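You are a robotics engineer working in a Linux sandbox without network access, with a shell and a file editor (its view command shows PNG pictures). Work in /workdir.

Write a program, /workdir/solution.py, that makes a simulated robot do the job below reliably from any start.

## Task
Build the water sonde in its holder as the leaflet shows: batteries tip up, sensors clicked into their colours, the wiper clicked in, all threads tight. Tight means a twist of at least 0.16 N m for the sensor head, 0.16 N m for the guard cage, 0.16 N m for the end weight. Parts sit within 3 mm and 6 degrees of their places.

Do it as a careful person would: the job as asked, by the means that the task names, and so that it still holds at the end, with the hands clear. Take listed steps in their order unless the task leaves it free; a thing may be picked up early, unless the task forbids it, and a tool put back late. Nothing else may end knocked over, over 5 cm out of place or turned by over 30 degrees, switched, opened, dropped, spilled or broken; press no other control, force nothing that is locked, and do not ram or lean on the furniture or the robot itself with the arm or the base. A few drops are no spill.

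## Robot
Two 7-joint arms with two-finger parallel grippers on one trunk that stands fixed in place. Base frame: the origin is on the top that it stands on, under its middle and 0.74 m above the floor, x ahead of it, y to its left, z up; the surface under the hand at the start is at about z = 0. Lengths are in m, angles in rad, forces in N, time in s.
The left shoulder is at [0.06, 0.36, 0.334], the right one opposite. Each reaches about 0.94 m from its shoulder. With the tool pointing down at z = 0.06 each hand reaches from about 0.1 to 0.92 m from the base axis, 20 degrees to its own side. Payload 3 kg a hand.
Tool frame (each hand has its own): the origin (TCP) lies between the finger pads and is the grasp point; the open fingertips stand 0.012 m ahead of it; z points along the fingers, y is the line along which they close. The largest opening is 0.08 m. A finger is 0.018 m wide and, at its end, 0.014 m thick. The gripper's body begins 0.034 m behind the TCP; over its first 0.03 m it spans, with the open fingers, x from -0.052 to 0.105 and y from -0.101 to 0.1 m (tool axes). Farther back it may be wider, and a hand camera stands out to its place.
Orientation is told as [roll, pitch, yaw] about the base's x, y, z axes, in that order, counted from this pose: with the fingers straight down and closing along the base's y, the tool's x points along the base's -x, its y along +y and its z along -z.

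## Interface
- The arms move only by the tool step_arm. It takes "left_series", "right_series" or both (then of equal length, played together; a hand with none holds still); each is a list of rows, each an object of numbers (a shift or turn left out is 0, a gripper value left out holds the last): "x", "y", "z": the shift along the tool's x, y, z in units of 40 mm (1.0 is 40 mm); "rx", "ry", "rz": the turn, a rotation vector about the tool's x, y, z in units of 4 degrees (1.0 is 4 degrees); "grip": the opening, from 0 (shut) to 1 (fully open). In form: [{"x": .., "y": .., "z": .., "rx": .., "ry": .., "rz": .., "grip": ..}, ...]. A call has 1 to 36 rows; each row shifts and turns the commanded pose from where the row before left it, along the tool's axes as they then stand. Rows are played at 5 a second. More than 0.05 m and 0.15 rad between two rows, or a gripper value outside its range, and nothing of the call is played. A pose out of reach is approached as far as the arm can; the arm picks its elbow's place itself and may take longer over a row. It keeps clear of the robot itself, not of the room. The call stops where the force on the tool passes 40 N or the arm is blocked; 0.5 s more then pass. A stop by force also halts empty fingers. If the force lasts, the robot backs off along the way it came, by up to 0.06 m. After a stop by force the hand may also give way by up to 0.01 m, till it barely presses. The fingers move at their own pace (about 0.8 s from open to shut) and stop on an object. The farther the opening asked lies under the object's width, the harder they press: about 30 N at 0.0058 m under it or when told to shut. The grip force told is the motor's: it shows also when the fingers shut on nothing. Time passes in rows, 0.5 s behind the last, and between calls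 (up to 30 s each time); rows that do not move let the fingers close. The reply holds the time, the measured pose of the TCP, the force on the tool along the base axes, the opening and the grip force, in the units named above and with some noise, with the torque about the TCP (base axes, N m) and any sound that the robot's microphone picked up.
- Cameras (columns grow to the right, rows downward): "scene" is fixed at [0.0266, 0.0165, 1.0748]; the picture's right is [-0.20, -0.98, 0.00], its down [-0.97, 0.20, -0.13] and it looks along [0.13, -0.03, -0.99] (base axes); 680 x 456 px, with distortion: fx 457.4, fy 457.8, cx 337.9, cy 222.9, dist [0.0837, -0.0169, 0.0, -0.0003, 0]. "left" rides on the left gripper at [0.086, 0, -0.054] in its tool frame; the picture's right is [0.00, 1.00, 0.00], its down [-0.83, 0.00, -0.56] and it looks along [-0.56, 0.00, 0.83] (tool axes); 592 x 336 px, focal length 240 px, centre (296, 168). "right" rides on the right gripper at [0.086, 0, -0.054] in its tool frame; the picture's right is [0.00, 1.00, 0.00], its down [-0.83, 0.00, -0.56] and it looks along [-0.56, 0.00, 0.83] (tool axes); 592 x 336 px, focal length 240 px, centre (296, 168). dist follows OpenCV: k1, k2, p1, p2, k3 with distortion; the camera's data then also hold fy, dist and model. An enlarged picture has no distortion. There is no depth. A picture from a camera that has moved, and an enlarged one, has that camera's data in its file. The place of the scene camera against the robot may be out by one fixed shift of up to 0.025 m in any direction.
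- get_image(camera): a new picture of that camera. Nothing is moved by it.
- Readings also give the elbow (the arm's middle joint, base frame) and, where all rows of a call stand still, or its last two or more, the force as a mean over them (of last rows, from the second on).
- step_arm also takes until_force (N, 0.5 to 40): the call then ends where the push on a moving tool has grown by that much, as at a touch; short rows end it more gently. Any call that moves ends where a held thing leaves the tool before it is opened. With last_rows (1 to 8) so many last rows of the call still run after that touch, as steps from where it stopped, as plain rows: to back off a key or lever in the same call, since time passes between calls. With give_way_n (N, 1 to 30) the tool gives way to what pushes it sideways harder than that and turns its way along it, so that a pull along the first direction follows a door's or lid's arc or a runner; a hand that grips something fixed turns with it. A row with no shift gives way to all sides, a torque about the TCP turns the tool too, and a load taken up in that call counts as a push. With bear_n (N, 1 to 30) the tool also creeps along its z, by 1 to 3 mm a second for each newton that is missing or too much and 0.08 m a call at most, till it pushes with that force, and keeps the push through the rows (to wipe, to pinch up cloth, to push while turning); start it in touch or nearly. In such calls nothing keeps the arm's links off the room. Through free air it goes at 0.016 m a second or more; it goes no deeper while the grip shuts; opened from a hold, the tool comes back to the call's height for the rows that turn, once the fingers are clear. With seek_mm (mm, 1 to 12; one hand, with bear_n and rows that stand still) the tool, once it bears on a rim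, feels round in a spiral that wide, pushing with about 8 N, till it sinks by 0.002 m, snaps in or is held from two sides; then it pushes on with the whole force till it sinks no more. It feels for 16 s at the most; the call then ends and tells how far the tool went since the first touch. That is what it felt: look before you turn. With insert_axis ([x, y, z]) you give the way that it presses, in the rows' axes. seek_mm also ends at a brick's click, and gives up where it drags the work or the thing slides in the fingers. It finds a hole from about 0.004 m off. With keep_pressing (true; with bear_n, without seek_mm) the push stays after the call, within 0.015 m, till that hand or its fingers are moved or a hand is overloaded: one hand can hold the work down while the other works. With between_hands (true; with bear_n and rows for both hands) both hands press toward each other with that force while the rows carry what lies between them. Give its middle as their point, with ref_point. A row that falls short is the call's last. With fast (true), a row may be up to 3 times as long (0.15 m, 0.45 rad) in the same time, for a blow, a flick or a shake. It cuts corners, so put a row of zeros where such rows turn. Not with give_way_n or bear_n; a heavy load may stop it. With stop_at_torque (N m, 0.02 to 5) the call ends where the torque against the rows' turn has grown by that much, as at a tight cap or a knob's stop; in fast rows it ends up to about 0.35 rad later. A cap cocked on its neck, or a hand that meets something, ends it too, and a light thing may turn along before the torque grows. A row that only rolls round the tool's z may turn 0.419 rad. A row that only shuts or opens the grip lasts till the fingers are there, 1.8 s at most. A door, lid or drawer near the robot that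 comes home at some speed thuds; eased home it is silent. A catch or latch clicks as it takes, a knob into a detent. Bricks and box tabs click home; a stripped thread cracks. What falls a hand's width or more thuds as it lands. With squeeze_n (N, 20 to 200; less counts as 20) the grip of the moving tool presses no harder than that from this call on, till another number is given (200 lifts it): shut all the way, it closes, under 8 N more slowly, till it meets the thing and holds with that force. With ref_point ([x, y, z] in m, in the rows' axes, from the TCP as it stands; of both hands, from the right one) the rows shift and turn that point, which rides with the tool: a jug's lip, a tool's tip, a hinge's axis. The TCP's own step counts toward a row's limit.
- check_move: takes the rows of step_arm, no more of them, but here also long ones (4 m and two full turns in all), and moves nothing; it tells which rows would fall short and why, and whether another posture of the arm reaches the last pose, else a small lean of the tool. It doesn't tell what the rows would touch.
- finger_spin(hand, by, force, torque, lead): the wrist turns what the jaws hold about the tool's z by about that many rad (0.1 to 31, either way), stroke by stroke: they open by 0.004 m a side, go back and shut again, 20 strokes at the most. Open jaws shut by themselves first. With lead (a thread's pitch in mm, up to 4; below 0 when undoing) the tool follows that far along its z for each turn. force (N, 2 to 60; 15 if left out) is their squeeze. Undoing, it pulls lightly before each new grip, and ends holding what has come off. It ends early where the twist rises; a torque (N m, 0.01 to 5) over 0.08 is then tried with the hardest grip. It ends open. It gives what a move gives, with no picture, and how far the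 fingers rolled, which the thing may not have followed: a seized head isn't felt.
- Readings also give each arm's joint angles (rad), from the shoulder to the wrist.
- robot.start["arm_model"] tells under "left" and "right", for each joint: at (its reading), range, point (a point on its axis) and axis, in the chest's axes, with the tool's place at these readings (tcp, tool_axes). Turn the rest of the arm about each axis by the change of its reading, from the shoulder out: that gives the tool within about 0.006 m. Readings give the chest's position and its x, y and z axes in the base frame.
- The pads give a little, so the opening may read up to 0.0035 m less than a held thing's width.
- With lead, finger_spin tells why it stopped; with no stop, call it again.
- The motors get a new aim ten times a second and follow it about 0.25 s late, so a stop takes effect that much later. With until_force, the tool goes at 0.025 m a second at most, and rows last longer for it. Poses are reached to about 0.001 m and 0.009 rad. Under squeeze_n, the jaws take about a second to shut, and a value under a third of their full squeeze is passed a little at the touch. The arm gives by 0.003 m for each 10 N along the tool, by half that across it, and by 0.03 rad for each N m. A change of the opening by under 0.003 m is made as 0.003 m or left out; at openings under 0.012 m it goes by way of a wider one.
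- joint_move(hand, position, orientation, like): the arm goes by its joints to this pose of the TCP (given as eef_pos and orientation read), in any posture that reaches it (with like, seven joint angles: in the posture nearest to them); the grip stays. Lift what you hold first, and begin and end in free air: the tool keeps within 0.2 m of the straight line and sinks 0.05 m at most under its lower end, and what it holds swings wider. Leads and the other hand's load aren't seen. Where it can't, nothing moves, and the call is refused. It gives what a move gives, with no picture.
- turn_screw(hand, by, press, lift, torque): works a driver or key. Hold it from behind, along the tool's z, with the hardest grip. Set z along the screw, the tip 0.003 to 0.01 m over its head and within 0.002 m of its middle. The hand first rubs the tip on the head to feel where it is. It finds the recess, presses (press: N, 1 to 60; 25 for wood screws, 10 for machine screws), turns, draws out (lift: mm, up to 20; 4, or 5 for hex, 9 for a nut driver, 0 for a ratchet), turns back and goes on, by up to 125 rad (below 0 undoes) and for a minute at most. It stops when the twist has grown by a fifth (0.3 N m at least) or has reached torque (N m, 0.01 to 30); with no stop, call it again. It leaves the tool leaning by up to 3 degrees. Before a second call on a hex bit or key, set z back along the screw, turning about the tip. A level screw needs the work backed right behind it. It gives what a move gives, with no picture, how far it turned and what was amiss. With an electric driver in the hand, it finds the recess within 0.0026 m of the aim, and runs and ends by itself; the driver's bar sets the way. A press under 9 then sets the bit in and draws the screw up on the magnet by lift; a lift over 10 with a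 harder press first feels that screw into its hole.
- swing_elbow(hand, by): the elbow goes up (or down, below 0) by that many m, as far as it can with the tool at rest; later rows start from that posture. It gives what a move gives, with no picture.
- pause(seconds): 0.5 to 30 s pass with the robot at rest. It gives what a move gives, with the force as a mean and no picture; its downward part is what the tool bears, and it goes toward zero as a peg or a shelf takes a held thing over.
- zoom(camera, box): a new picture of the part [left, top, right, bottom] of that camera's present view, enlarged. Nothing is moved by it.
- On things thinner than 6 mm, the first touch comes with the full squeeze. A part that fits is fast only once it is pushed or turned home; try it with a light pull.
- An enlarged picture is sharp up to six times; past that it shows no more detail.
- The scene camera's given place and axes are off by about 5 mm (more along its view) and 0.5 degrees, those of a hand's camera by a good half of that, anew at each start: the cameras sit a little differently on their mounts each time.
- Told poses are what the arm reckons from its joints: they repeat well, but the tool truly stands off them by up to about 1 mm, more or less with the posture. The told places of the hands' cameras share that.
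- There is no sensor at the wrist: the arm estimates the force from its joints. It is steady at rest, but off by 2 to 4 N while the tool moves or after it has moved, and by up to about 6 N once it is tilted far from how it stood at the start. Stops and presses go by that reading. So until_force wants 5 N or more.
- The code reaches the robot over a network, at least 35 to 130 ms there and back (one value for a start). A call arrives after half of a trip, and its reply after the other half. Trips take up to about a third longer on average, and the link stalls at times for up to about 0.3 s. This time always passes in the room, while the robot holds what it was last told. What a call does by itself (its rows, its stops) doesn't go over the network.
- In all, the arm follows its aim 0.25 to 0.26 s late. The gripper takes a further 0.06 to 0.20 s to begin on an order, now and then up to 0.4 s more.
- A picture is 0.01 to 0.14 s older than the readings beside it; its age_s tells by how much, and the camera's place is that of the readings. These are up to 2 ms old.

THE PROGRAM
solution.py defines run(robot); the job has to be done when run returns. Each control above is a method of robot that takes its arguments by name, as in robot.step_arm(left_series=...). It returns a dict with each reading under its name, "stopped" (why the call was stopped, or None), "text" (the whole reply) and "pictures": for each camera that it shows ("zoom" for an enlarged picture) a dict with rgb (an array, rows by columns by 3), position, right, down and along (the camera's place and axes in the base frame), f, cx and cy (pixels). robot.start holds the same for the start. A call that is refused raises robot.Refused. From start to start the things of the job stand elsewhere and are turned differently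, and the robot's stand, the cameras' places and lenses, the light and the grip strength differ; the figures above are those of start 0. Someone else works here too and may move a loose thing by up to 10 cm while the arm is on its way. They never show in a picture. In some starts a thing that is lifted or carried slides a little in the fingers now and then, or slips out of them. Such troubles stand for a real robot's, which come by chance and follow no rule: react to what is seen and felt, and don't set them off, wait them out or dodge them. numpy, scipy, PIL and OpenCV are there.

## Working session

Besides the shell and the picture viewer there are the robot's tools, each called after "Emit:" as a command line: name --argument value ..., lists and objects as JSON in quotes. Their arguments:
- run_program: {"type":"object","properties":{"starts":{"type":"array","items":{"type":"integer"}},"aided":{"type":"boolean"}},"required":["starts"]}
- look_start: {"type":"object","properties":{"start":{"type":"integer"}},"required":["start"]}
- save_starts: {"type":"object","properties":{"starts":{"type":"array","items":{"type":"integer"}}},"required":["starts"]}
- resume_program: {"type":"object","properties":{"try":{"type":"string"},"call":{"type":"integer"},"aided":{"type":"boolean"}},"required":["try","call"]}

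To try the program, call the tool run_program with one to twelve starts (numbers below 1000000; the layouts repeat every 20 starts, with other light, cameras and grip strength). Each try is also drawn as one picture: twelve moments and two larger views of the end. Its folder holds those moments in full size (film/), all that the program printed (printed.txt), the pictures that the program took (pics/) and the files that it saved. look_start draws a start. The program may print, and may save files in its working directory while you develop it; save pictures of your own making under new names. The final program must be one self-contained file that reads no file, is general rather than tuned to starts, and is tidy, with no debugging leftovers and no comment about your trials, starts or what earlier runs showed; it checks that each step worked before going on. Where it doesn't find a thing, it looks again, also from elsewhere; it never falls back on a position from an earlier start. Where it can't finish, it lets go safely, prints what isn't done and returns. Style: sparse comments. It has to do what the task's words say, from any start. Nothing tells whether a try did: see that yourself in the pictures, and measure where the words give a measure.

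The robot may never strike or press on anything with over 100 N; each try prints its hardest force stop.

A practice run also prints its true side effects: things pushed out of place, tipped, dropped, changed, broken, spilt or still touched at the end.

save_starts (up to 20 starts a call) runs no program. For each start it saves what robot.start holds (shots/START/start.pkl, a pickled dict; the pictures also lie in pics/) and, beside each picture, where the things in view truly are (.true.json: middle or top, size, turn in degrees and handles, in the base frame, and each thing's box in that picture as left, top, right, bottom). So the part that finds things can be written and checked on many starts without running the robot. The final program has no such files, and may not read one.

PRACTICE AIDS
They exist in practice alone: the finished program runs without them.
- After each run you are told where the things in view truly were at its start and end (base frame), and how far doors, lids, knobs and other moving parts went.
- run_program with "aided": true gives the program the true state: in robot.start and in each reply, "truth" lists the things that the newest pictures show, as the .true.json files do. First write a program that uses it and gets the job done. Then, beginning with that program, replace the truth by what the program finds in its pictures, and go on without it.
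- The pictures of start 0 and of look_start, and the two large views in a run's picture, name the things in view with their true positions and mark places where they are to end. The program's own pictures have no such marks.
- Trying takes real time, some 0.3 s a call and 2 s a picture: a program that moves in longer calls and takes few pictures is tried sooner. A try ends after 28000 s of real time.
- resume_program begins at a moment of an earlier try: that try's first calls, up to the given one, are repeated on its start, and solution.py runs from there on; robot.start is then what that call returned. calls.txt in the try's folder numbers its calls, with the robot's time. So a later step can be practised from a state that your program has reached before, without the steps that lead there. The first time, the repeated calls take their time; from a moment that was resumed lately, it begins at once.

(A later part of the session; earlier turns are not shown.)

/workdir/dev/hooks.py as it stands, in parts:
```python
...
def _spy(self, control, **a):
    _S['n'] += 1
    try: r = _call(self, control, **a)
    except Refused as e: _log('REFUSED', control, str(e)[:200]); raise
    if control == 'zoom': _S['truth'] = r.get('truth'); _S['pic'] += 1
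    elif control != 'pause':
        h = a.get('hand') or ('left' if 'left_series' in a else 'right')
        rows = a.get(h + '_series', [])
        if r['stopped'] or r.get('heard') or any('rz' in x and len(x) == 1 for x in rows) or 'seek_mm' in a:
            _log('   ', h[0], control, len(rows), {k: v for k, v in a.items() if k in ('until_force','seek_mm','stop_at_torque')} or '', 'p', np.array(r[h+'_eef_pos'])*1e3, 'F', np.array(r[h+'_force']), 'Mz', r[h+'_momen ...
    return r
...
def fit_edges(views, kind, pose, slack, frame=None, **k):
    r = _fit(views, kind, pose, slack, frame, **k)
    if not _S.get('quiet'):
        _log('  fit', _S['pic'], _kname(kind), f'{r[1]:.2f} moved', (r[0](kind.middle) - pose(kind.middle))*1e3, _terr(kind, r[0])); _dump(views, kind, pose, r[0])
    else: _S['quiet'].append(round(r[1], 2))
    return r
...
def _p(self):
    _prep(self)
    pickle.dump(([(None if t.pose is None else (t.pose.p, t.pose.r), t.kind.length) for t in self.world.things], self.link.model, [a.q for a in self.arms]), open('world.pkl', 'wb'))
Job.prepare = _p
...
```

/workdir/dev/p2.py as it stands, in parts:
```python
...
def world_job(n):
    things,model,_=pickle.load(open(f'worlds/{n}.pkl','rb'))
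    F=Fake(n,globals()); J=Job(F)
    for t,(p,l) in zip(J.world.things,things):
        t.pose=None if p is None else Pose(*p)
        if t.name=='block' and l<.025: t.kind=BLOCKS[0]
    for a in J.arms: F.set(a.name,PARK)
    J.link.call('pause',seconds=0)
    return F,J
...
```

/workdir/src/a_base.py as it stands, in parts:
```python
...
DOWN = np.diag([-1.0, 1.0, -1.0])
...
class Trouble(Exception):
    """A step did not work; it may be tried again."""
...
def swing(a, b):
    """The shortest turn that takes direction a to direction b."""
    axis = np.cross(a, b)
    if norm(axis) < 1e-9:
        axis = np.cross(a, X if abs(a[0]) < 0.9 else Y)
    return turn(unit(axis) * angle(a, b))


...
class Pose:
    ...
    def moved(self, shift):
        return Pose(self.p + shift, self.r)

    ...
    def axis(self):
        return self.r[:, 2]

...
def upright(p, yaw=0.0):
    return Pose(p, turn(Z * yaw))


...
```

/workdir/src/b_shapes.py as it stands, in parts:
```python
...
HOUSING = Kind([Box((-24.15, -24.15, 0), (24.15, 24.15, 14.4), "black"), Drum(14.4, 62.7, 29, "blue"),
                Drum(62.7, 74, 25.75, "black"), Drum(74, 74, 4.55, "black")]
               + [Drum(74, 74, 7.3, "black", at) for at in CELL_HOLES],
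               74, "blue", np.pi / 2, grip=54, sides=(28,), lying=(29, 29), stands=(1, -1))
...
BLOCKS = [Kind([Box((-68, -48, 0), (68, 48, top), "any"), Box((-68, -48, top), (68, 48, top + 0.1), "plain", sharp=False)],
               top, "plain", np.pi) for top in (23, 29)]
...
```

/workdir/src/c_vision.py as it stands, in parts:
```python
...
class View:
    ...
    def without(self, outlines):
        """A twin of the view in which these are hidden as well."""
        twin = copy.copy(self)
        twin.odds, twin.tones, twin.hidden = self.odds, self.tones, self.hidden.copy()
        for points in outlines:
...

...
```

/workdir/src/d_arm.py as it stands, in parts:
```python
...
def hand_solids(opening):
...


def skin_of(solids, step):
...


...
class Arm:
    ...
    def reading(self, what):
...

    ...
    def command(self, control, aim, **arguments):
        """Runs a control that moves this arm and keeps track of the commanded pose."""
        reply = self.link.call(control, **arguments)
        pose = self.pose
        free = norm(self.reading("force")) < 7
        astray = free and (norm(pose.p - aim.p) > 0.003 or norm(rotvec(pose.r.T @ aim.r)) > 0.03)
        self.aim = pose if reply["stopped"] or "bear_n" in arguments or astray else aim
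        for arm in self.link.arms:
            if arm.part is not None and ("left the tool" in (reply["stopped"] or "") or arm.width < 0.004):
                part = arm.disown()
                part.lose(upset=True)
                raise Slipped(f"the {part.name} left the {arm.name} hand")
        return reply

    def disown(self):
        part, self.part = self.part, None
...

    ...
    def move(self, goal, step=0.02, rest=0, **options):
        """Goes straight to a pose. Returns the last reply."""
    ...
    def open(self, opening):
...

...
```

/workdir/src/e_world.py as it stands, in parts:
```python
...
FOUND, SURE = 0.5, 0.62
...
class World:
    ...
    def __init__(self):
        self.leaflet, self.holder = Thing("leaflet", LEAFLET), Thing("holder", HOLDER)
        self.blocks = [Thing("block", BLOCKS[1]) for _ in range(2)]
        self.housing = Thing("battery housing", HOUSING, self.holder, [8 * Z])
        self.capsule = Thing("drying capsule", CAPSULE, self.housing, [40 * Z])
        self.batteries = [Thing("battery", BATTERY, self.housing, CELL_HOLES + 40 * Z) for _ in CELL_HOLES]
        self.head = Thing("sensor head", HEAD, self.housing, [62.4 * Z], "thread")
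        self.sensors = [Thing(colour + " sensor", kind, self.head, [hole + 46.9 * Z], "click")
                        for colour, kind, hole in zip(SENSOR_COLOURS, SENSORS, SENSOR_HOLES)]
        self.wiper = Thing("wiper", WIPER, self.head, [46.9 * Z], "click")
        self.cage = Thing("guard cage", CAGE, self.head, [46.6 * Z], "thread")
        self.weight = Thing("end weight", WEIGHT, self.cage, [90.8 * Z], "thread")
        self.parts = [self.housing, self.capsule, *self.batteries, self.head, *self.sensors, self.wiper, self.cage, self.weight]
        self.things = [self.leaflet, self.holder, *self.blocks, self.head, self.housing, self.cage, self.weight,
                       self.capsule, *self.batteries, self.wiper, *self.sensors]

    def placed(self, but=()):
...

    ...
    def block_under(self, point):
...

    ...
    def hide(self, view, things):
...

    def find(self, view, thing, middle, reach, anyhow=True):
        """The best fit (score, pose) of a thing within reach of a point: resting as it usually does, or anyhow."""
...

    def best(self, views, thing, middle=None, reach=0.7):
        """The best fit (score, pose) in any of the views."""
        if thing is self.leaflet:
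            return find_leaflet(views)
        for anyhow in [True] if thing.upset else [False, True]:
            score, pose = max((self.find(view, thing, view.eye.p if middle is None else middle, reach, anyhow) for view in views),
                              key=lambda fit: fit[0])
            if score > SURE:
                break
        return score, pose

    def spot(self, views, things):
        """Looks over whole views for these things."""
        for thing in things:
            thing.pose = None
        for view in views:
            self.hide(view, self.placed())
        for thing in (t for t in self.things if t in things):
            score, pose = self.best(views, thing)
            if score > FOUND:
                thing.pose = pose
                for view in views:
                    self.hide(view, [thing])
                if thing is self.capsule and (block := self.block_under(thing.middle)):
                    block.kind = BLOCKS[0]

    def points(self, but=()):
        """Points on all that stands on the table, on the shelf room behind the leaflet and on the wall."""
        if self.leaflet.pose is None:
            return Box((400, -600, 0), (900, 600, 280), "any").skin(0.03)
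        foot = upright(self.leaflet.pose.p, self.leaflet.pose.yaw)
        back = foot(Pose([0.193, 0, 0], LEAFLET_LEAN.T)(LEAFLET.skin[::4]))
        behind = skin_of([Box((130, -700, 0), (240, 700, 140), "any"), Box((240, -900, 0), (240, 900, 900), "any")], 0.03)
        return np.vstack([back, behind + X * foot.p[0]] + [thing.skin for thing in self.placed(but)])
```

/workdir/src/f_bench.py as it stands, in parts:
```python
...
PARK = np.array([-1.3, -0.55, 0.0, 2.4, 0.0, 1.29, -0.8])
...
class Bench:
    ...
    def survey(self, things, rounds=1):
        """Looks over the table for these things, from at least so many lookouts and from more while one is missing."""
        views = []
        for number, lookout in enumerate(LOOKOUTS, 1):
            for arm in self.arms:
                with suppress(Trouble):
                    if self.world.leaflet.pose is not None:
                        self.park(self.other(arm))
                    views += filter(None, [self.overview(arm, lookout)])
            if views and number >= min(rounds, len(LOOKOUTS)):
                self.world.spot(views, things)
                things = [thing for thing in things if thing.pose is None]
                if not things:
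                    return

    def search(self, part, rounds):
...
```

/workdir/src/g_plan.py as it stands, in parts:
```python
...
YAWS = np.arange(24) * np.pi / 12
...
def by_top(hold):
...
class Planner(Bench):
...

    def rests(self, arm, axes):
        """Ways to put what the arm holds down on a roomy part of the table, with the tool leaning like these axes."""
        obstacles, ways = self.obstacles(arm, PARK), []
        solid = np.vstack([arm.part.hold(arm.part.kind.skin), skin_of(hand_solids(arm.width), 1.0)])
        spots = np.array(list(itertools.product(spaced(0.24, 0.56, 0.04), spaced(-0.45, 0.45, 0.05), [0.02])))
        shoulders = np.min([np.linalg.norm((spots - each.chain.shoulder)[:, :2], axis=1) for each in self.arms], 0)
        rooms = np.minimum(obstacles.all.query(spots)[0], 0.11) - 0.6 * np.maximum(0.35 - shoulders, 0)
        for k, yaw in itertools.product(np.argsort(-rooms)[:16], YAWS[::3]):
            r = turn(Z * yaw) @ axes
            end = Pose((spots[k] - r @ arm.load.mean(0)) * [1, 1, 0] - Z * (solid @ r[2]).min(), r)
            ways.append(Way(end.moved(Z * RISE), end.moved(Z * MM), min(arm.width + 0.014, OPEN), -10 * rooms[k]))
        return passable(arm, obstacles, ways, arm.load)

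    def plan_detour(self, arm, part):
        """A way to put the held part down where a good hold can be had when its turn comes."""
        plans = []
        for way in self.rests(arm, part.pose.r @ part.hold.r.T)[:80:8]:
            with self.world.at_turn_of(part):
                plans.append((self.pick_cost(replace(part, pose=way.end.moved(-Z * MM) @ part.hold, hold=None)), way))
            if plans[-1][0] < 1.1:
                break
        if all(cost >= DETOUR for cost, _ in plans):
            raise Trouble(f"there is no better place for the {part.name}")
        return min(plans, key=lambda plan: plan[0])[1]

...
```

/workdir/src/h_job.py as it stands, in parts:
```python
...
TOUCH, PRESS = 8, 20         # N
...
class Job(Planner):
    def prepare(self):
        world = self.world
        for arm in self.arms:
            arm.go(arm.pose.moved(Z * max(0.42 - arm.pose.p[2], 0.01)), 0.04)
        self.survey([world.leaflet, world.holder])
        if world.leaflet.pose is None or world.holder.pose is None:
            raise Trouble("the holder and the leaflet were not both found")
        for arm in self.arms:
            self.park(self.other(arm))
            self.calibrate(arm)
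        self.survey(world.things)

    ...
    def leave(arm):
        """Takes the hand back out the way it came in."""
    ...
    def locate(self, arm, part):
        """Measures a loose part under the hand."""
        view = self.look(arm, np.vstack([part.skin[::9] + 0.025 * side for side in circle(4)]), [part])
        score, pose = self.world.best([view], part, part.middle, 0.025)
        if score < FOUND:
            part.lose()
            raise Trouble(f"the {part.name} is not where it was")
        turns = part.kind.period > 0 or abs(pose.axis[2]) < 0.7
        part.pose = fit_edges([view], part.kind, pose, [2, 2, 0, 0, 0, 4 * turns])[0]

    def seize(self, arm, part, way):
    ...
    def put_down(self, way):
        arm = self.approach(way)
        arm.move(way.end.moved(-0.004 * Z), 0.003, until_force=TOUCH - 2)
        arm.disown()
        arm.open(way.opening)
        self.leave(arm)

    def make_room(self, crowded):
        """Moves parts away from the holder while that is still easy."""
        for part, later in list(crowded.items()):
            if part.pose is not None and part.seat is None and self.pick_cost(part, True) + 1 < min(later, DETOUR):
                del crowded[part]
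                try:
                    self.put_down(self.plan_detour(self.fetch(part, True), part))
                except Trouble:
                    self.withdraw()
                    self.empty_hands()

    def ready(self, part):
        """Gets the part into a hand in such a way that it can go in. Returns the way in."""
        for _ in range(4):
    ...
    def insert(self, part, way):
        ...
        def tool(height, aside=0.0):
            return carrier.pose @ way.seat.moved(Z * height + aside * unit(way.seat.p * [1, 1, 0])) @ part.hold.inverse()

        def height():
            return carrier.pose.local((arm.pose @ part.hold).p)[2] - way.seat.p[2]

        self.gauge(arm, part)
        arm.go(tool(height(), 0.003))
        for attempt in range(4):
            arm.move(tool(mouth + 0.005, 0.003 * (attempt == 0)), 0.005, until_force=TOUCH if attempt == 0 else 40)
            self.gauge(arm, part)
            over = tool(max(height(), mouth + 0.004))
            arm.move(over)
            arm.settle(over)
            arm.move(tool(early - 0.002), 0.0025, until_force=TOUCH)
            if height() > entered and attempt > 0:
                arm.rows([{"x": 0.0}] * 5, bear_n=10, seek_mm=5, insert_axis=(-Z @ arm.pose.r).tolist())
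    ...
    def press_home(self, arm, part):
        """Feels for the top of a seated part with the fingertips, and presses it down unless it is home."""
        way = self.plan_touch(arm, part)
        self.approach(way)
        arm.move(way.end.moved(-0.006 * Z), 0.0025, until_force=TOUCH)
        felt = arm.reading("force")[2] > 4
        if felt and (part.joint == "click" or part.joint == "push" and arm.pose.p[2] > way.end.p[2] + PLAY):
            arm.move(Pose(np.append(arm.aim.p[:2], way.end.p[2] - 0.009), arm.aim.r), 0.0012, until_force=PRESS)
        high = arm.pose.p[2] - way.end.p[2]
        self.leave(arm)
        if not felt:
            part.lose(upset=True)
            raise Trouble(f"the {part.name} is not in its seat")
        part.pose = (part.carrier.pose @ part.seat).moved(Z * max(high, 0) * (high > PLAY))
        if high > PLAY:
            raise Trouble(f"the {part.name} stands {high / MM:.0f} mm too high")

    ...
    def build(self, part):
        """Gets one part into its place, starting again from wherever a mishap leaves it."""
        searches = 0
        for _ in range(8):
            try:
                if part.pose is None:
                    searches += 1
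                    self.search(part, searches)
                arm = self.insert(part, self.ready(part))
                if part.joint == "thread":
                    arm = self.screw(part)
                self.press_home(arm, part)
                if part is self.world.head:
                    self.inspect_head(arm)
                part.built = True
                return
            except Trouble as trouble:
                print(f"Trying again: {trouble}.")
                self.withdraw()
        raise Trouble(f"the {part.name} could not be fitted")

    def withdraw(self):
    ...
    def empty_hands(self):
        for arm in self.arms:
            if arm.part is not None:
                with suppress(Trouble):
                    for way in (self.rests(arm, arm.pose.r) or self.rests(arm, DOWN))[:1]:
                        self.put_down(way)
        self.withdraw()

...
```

```bash
cd /workdir && python3 - <<'E'
def sub(f,a,b):
    s=open(f).read(); assert a in s,(f,a); open(f,'w').write(s.replace(a,b,1))
s=open('src/e_world.py').read()
a=s.index('    def spot(self'); b=s.index('    def points(self')
s=s[:a]+'''    def spot(self, views, things):
        """Looks over whole views for these things. Returns those that are missing or in doubt."""
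        for thing in things:
            thing.pose = None
        views, doubtful = [view.without([]) for view in views], []
        for view in views:
            self.hide(view, self.placed())
        for anyhow, least in ((False, SURE), (True, FOUND)):
            for thing in (t for t in self.things if t in things and t.pose is None):
                score, pose = self.best(views, thing, anyhow=anyhow)
                doubtful += [thing] * (anyhow and (score < SURE or not thing.upset))
                if score > least:
                    thing.pose = pose
                    for view in views:
                        self.hide(view, [thing])
                    if thing is self.capsule and (block := self.block_under(thing.middle)):
                        block.kind = BLOCKS[0]
        return doubtful

'''+s[b:]
s=s.replace('''    def best(self, views, thing, middle=None, reach=0.7):
        """The best fit (score, pose) in any of the views."""''','''    def best(self, views, thing, middle=None, reach=0.7, anyhow=True):
        """The best fit (score, pose) in any of the views. The usual rests come first unless the thing was upset."""''')
s=s.replace('''        for anyhow in [True] if thing.upset else [False, True]:
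            score, pose = max((self.find(view, thing, view.eye.p if middle is None else middle, reach, anyhow) for view in views),''','''        for every in [True] if thing.upset else [False, True][:1 + anyhow]:
            score, pose = max((self.find(view, thing, view.eye.p if middle is None else middle, reach, every) for view in views),''')
s=s.replace('''                       self.capsule, *self.batteries, self.wiper, *self.sensors]''','''                       self.capsule, *self.sensors, *self.batteries, self.wiper]''')
open('src/e_world.py','w').write(s)
sub('src/f_bench.py','''                self.world.spot(views, things)
                things = [thing for thing in things if thing.pose is None]
                if not things:
                    return
''','''                things = self.world.spot(views, things)
                if not things or number > 1 and all(thing.pose is not None for thing in things):
                    return
''')
sub('src/f_bench.py','from more while one is missing.','from more while one is in doubt.')
sub('src/h_job.py','self.survey(world.things)','self.survey([thing for thing in world.things if thing is not world.holder])')
sub('src/h_job.py','''        part.pose = fit_edges([view], part.kind, pose, [2, 2, 0, 0, 0, 4 * turns])[0]
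''','''        yaws = YAWS[:6] if part.kind is HOUSING and abs(pose.axis[2]) > 0.7 else [0.0]
        fits = [fit_edges([view], part.kind, pose @ upright(0 * Z, yaw), [2, 2, 0, 0, 0, 5 * turns]) for yaw in yaws]
        part.pose = max(fits, key=lambda fit: fit[1])[0]
''')
sub('src/h_job.py','''        arm.move(way.end.moved(-0.006 * Z), 0.0025, until_force=TOUCH)
        felt = arm.reading("force")[2] > 4
''','''        felt = arm.move(way.end.moved(-0.007 * Z), 0.0025, until_force=TOUCH)["stopped"]
''')
sub('src/h_job.py','for attempt in range(4):','for attempt in range(3):')
sub('src/h_job.py','''                    for way in (self.rests(arm, arm.pose.r) or self.rests(arm, DOWN))[:1]:
''','''                    for way in self.rests(arm, arm.part)[:1]:
''')
sub('src/h_job.py','''        searches = 0
        for _ in range(8):
''','''        searches = tries_in_hand = 0
        for _ in range(8):
''')
sub('src/h_job.py','''                self.withdraw()
        raise Trouble(f"the {part.name} could not be fitted")''','''                self.withdraw()
                tries_in_hand = (tries_in_hand + 1) * (part.hold is not None)
                if tries_in_hand > (0 if 1 in part.kind.stands else 1):
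                    self.empty_hands()
        raise Trouble(f"the {part.name} could not be fitted")''')
sub('src/h_job.py','''        arm.disown()
        arm.open(way.opening)
        self.leave(arm)

    def make_room''','''        part = arm.disown()
        part.upset |= part.pose.axis[2] > 0.7 and 1 not in part.kind.stands
        arm.open(way.opening)
        self.leave(arm)

    def make_room''')
sub('src/g_plan.py','''    def rests(self, arm, axes):
        """Ways to put what the arm holds down on a roomy part of the table, with the tool leaning like these axes."""
        obstacles, ways = self.obstacles(arm, PARK), []
        solid = np.vstack([arm.part.hold(arm.part.kind.skin), skin_of(hand_solids(arm.width), 1.0)])
''','''    def rests(self, arm, part):
        """Ways to put the held part down on a roomy part of the table: upright if held by its top, else as it rested."""
        obstacles, ways = self.obstacles(arm, PARK), []
        axes = swing(part.hold.axis, Z) if by_top(part.hold) else part.pose.r @ part.hold.r.T
        solid = np.vstack([part.hold(part.kind.skin), skin_of(hand_solids(arm.width), 1.0)])
''')
sub('src/g_plan.py','self.rests(arm, part.pose.r @ part.hold.r.T)','self.rests(arm, part)')
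sub('dev/hooks.py',"(r['stopped'] or '')[:70]","(r['stopped'] or '').replace('the force on the tool changed by as much as','TOUCH').replace('stopped in ','')[:60]")
sub('dev/hooks.py',"[(None if t.pose is None else (t.pose.p, t.pose.r), t.kind.length) for t in self.world.things]","[(None if t.pose is None else (t.pose.p, t.pose.r), t.kind.length, t.name) for t in self.world.things]")
sub('dev/p2.py','''    for t,(p,l) in zip(J.world.things,things):
''','''    TT=J.world.things if len(things[0])==3 else J.world.things[:9]+J.world.batteries+[J.world.wiper]+J.world.sensors
    for t,(p,l,*_) in zip(TT,things):
''')
E
grep -n "by_top(part.hold)" src/*.py; python3 /tmp/d.py 0 | cut -c1-150; python3 dev/build.py hooks
```

```text
src/g_plan.py:218:        axes = swing(part.hold.axis, Z) if by_top(part.hold) else part.pose.r @ part.hold.r.T
src/h_job.py:13:    slack = [0.8, 0.3, 2.5, 0.4, 2, 3 * (kind.period > 0)] if by_top(part.hold) else [2.5, 1, 2, 3 * (kind.period > 0), 3, 1]
0 {'guard cage': 2.1} MOVE guard cage(0, 0)[ 0.42 -0.45] bat:r1.1(0, -12)/0.1 dry:r0.0/0.0 bat:r0.5/0.5 bat:l0.6/0.5 bat:l0.5/0.5 bat:r0.6/0.5 sen:r0.
1913 lines
```

Emit:
run_program --starts '[1,6,9]' --aided true

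```text
start 1: the program ran to its end; ended at 574 s after 373 calls; force stops 0; side effects: none; picture: runs/023_start1/film.png
truly, at the start (base frame, m): battery housing middle [0.381, 0.078, 0.037], turned -158.0 degrees; green battery middle [0.361, 0.345, 0.025], turned -70.0 degrees; green battery middle [0.468, -0.167, 0.025], turned -174.0 degrees; green battery middle [0.348, 0.295, 0.025], turned 109.0 degrees; green battery middle [0.315, 0.111, 0.025], turned -42.0 degrees; drying capsule middle [0.501, 0.137, 0.036], turned -87.0 degrees; sensor head middle [0.248, -0.107, 0.029], turned 7.0 degrees; acidity sensor middle [0.353, -0.271, 0.032], turned -96.0 degrees; conductivity sensor middle [0.404, -0.322, 0.036], turned -96.0 degrees; oxygen sensor middle [0.348, -0.316, 0.04], turned -96.0 degrees; turbidity sensor middle [0.408, -0.277, 0.044], turned -96.0 degrees; wiper middle [0.438, -0.533, 0.006], turned -71.0 degrees; guard cage middle [0.168, -0.222, 0.029], turned -164.0 degrees; end weight middle [0.512, -0.336, 0.01], turned -59.0 degrees; sensor block middle [0.376, -0.319, 0.015], turned -96.0 degrees; sample bottle middle [0.76, -0.52, 0.068], turned -107.0 degrees
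truly, at the end (base frame, m): battery housing middle [0.38, -0.1, 0.045], turned 180.0 degrees; sensor head middle [0.38, -0.1, 0.105], turned -2.0 degrees; acidity sensor middle [0.353, -0.271, 0.032], turned -96.0 degrees; conductivity sensor middle [0.404, -0.322, 0.036], turned -96.0 degrees; oxygen sensor middle [0.348, -0.316, 0.04], turned -96.0 degrees; turbidity sensor middle [0.408, -0.277, 0.044], turned -96.0 degrees; wiper middle [0.438, -0.533, 0.006], turned -71.0 degrees; guard cage middle [0.168, -0.222, 0.029], turned -164.0 degrees; end weight middle [0.512, -0.336, 0.01], turned -59.0 degrees
Trying again: no hand has room to turn the sensor head.
Trying again: no hand has room to turn the sensor head.
Trying again: no hand has room to turn the sensor head.
Trying again: no hand has room to turn the sensor head.
Trying again: no hand has room to turn the sensor head.
Trying again: no hand has room to turn the sensor head.
Trying again: no hand has room to turn the sensor head.
Trying again: no hand has room to turn the sensor head.
Stopped: the sensor head could not be fitted.
Not done: sensor head, red sensor, yellow sensor, green sensor, white sensor, wiper, guard cage, end weight.

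start 6: the program crashed; ended at 96 s after 73 calls; force stops 0; side effects: none; picture: runs/023_start6/film.png
truly, at the start (base frame, m): battery housing middle [0.439, 0.156, 0.037], turned -44.0 degrees; green battery middle [0.226, 0.023, 0.025], turned 81.0 degrees; green battery middle [0.17, 0.327, 0.025], turned 172.0 degrees; green battery middle [0.294, 0.107, 0.025], turned 131.0 degrees; green battery middle [0.109, 0.186, 0.025], turned 100.0 degrees; drying capsule middle [0.318, 0.172, 0.036], turned -82.0 degrees; sensor head middle [0.177, -0.04, 0.029], turned 56.0 degrees; acidity sensor middle [0.347, -0.21, 0.032], turned -59.0 degrees; conductivity sensor middle [0.418, -0.22, 0.036], turned -59.0 degrees; oxygen sensor middle [0.37, -0.248, 0.04], turned -59.0 degrees; turbidity sensor middle [0.395, -0.181, 0.044], turned -59.0 degrees; wiper middle [0.215, -0.19, 0.006], turned -47.0 degrees; guard cage middle [0.439, 0.036, 0.029], turned -53.0 degrees; end weight middle [0.424, -0.077, 0.01], turned 106.0 degrees; leaflet middle [0.637, 0.011, 0.133], turned -91.0 degrees; sample bottle middle [0.71, -0.42, 0.068], turned -107.0 degrees
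truly, at the end (base frame, m): battery housing middle [0.439, 0.156, 0.037], turned -44.0 degrees; green battery middle [0.226, 0.023, 0.025], turned 81.0 degrees; green battery middle [0.17, 0.327, 0.025], turned 172.0 degrees; green battery middle [0.294, 0.107, 0.025], turned 131.0 degrees; green battery middle [0.109, 0.186, 0.025], turned 100.0 degrees; drying capsule middle [0.318, 0.172, 0.036], turned -82.0 degrees; sensor head middle [0.177, -0.04, 0.029], turned 56.0 degrees; acidity sensor middle [0.347, -0.21, 0.032], turned -59.0 degrees; conductivity sensor middle [0.418, -0.22, 0.036], turned -59.0 degrees; oxygen sensor middle [0.37, -0.248, 0.04], turned -59.0 degrees; turbidity sensor middle [0.395, -0.181, 0.044], turned -59.0 degrees; wiper middle [0.215, -0.19, 0.006], turned -47.0 degrees; guard cage middle [0.439, 0.036, 0.029], turned -53.0 degrees; end weight middle [0.424, -0.077, 0.01], turned 106.0 degrees
Traceback (most recent call last):
  File "solution.py", line 1911, in run
    try: _run(robot)
         ~~~~^^^^^^^
  File "solution.py", line 1824, in run
    job.prepare()
    ~~~~~~~~~~~^^
  File "solution.py", line 1906, in _p
    _prep(self)
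    ~~~~~^^^^^^
  File "solution.py", line 1551, in prepare
    self.survey([thing for thing in world.things if thing is not world.holder])
    ~~~~~~~~~~~^^^^^^^^^^^^^^^^^^^^^^^^^^^^^^^^^^^^^^^^^^^^^^^^^^^^^^^^^^^^^^^^
  File "solution.py", line 1887, in g
    try: r = f(self, *a, **k)
             ~^^^^^^^^^^^^^^^
  File "solution.py", line 1238, in survey
    things = self.world.spot(views, things)
  File "solution.py", line 1108, in spot
    doubtful += [thing] * (anyhow and (score < SURE or not thing.upset))
                ~~~~~~~~^~~~~~~~~~~~~~~~~~~~~~~~~~~~~~~~~~~~~~~~~~~~~~~~
TypeError: can't multiply sequence by non-int of type 'numpy.bool'

start 9: the program crashed; ended at 97 s after 74 calls; force stops 0; side effects: none; picture: runs/023_start9/film.png
truly, at the start (base frame, m): battery housing middle [0.451, 0.158, 0.037], turned 52.0 degrees; green battery middle [0.516, 0.364, 0.025], turned 16.0 degrees; green battery middle [0.364, 0.189, 0.025], turned -114.0 degrees; green battery middle [0.499, 0.323, 0.025], turned -152.0 degrees; green battery middle [0.298, 0.289, 0.025], turned -61.0 degrees; drying capsule middle [0.414, 0.253, 0.036], turned -76.0 degrees; sensor head middle [0.235, 0.07, 0.029], turned 35.0 degrees; acidity sensor middle [0.392, -0.125, 0.032], turned -96.0 degrees; conductivity sensor middle [0.443, -0.176, 0.036], turned -96.0 degrees; oxygen sensor middle [0.387, -0.17, 0.04], turned -96.0 degrees; turbidity sensor middle [0.447, -0.131, 0.044], turned -96.0 degrees; wiper middle [0.145, -0.222, 0.006], turned 123.0 degrees; guard cage middle [0.503, -0.023, 0.029], turned -141.0 degrees; end weight middle [0.372, -0.41, 0.01], turned 0.0 degrees; leaflet middle [0.687, 0.077, 0.133], turned -87.0 degrees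; sensor block middle [0.415, -0.173, 0.015], turned -96.0 degrees
truly, at the end (base frame, m): battery housing middle [0.451, 0.158, 0.037], turned 52.0 degrees; green battery middle [0.516, 0.364, 0.025], turned 16.0 degrees; green battery middle [0.364, 0.189, 0.025], turned -114.0 degrees; green battery middle [0.499, 0.323, 0.025], turned -152.0 degrees; green battery middle [0.298, 0.289, 0.025], turned -61.0 degrees; drying capsule middle [0.414, 0.253, 0.036], turned -76.0 degrees; sensor head middle [0.235, 0.07, 0.029], turned 35.0 degrees; acidity sensor middle [0.392, -0.125, 0.032], turned -96.0 degrees; conductivity sensor middle [0.443, -0.176, 0.036], turned -96.0 degrees; oxygen sensor middle [0.387, -0.17, 0.04], turned -96.0 degrees; turbidity sensor middle [0.447, -0.131, 0.044], turned -96.0 degrees; wiper middle [0.145, -0.222, 0.006], turned 123.0 degrees; guard cage middle [0.503, -0.023, 0.029], turned -141.0 degrees; end weight middle [0.372, -0.41, 0.01], turned 0.0 degrees
Traceback (most recent call last):
  File "solution.py", line 1911, in run
    try: _run(robot)
         ~~~~^^^^^^^
  File "solution.py", line 1824, in run
    job.prepare()
    ~~~~~~~~~~~^^
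  File "solution.py", line 1906, in _p
    _prep(self)
    ~~~~~^^^^^^
  File "solution.py", line 1551, in prepare
    self.survey([thing for thing in world.things if thing is not world.holder])
    ~~~~~~~~~~~^^^^^^^^^^^^^^^^^^^^^^^^^^^^^^^^^^^^^^^^^^^^^^^^^^^^^^^^^^^^^^^^
  File "solution.py", line 1887, in g
    try: r = f(self, *a, **k)
             ~^^^^^^^^^^^^^^^
  File "solution.py", line 1238, in survey
    things = self.world.spot(views, things)
  File "solution.py", line 1108, in spot
    doubtful += [thing] * (anyhow and (score < SURE or not thing.upset))
                ~~~~~~~~^~~~~~~~~~~~~~~~~~~~~~~~~~~~~~~~~~~~~~~~~~~~~~~~
TypeError: can't multiply sequence by non-int of type 'numpy.bool'
```

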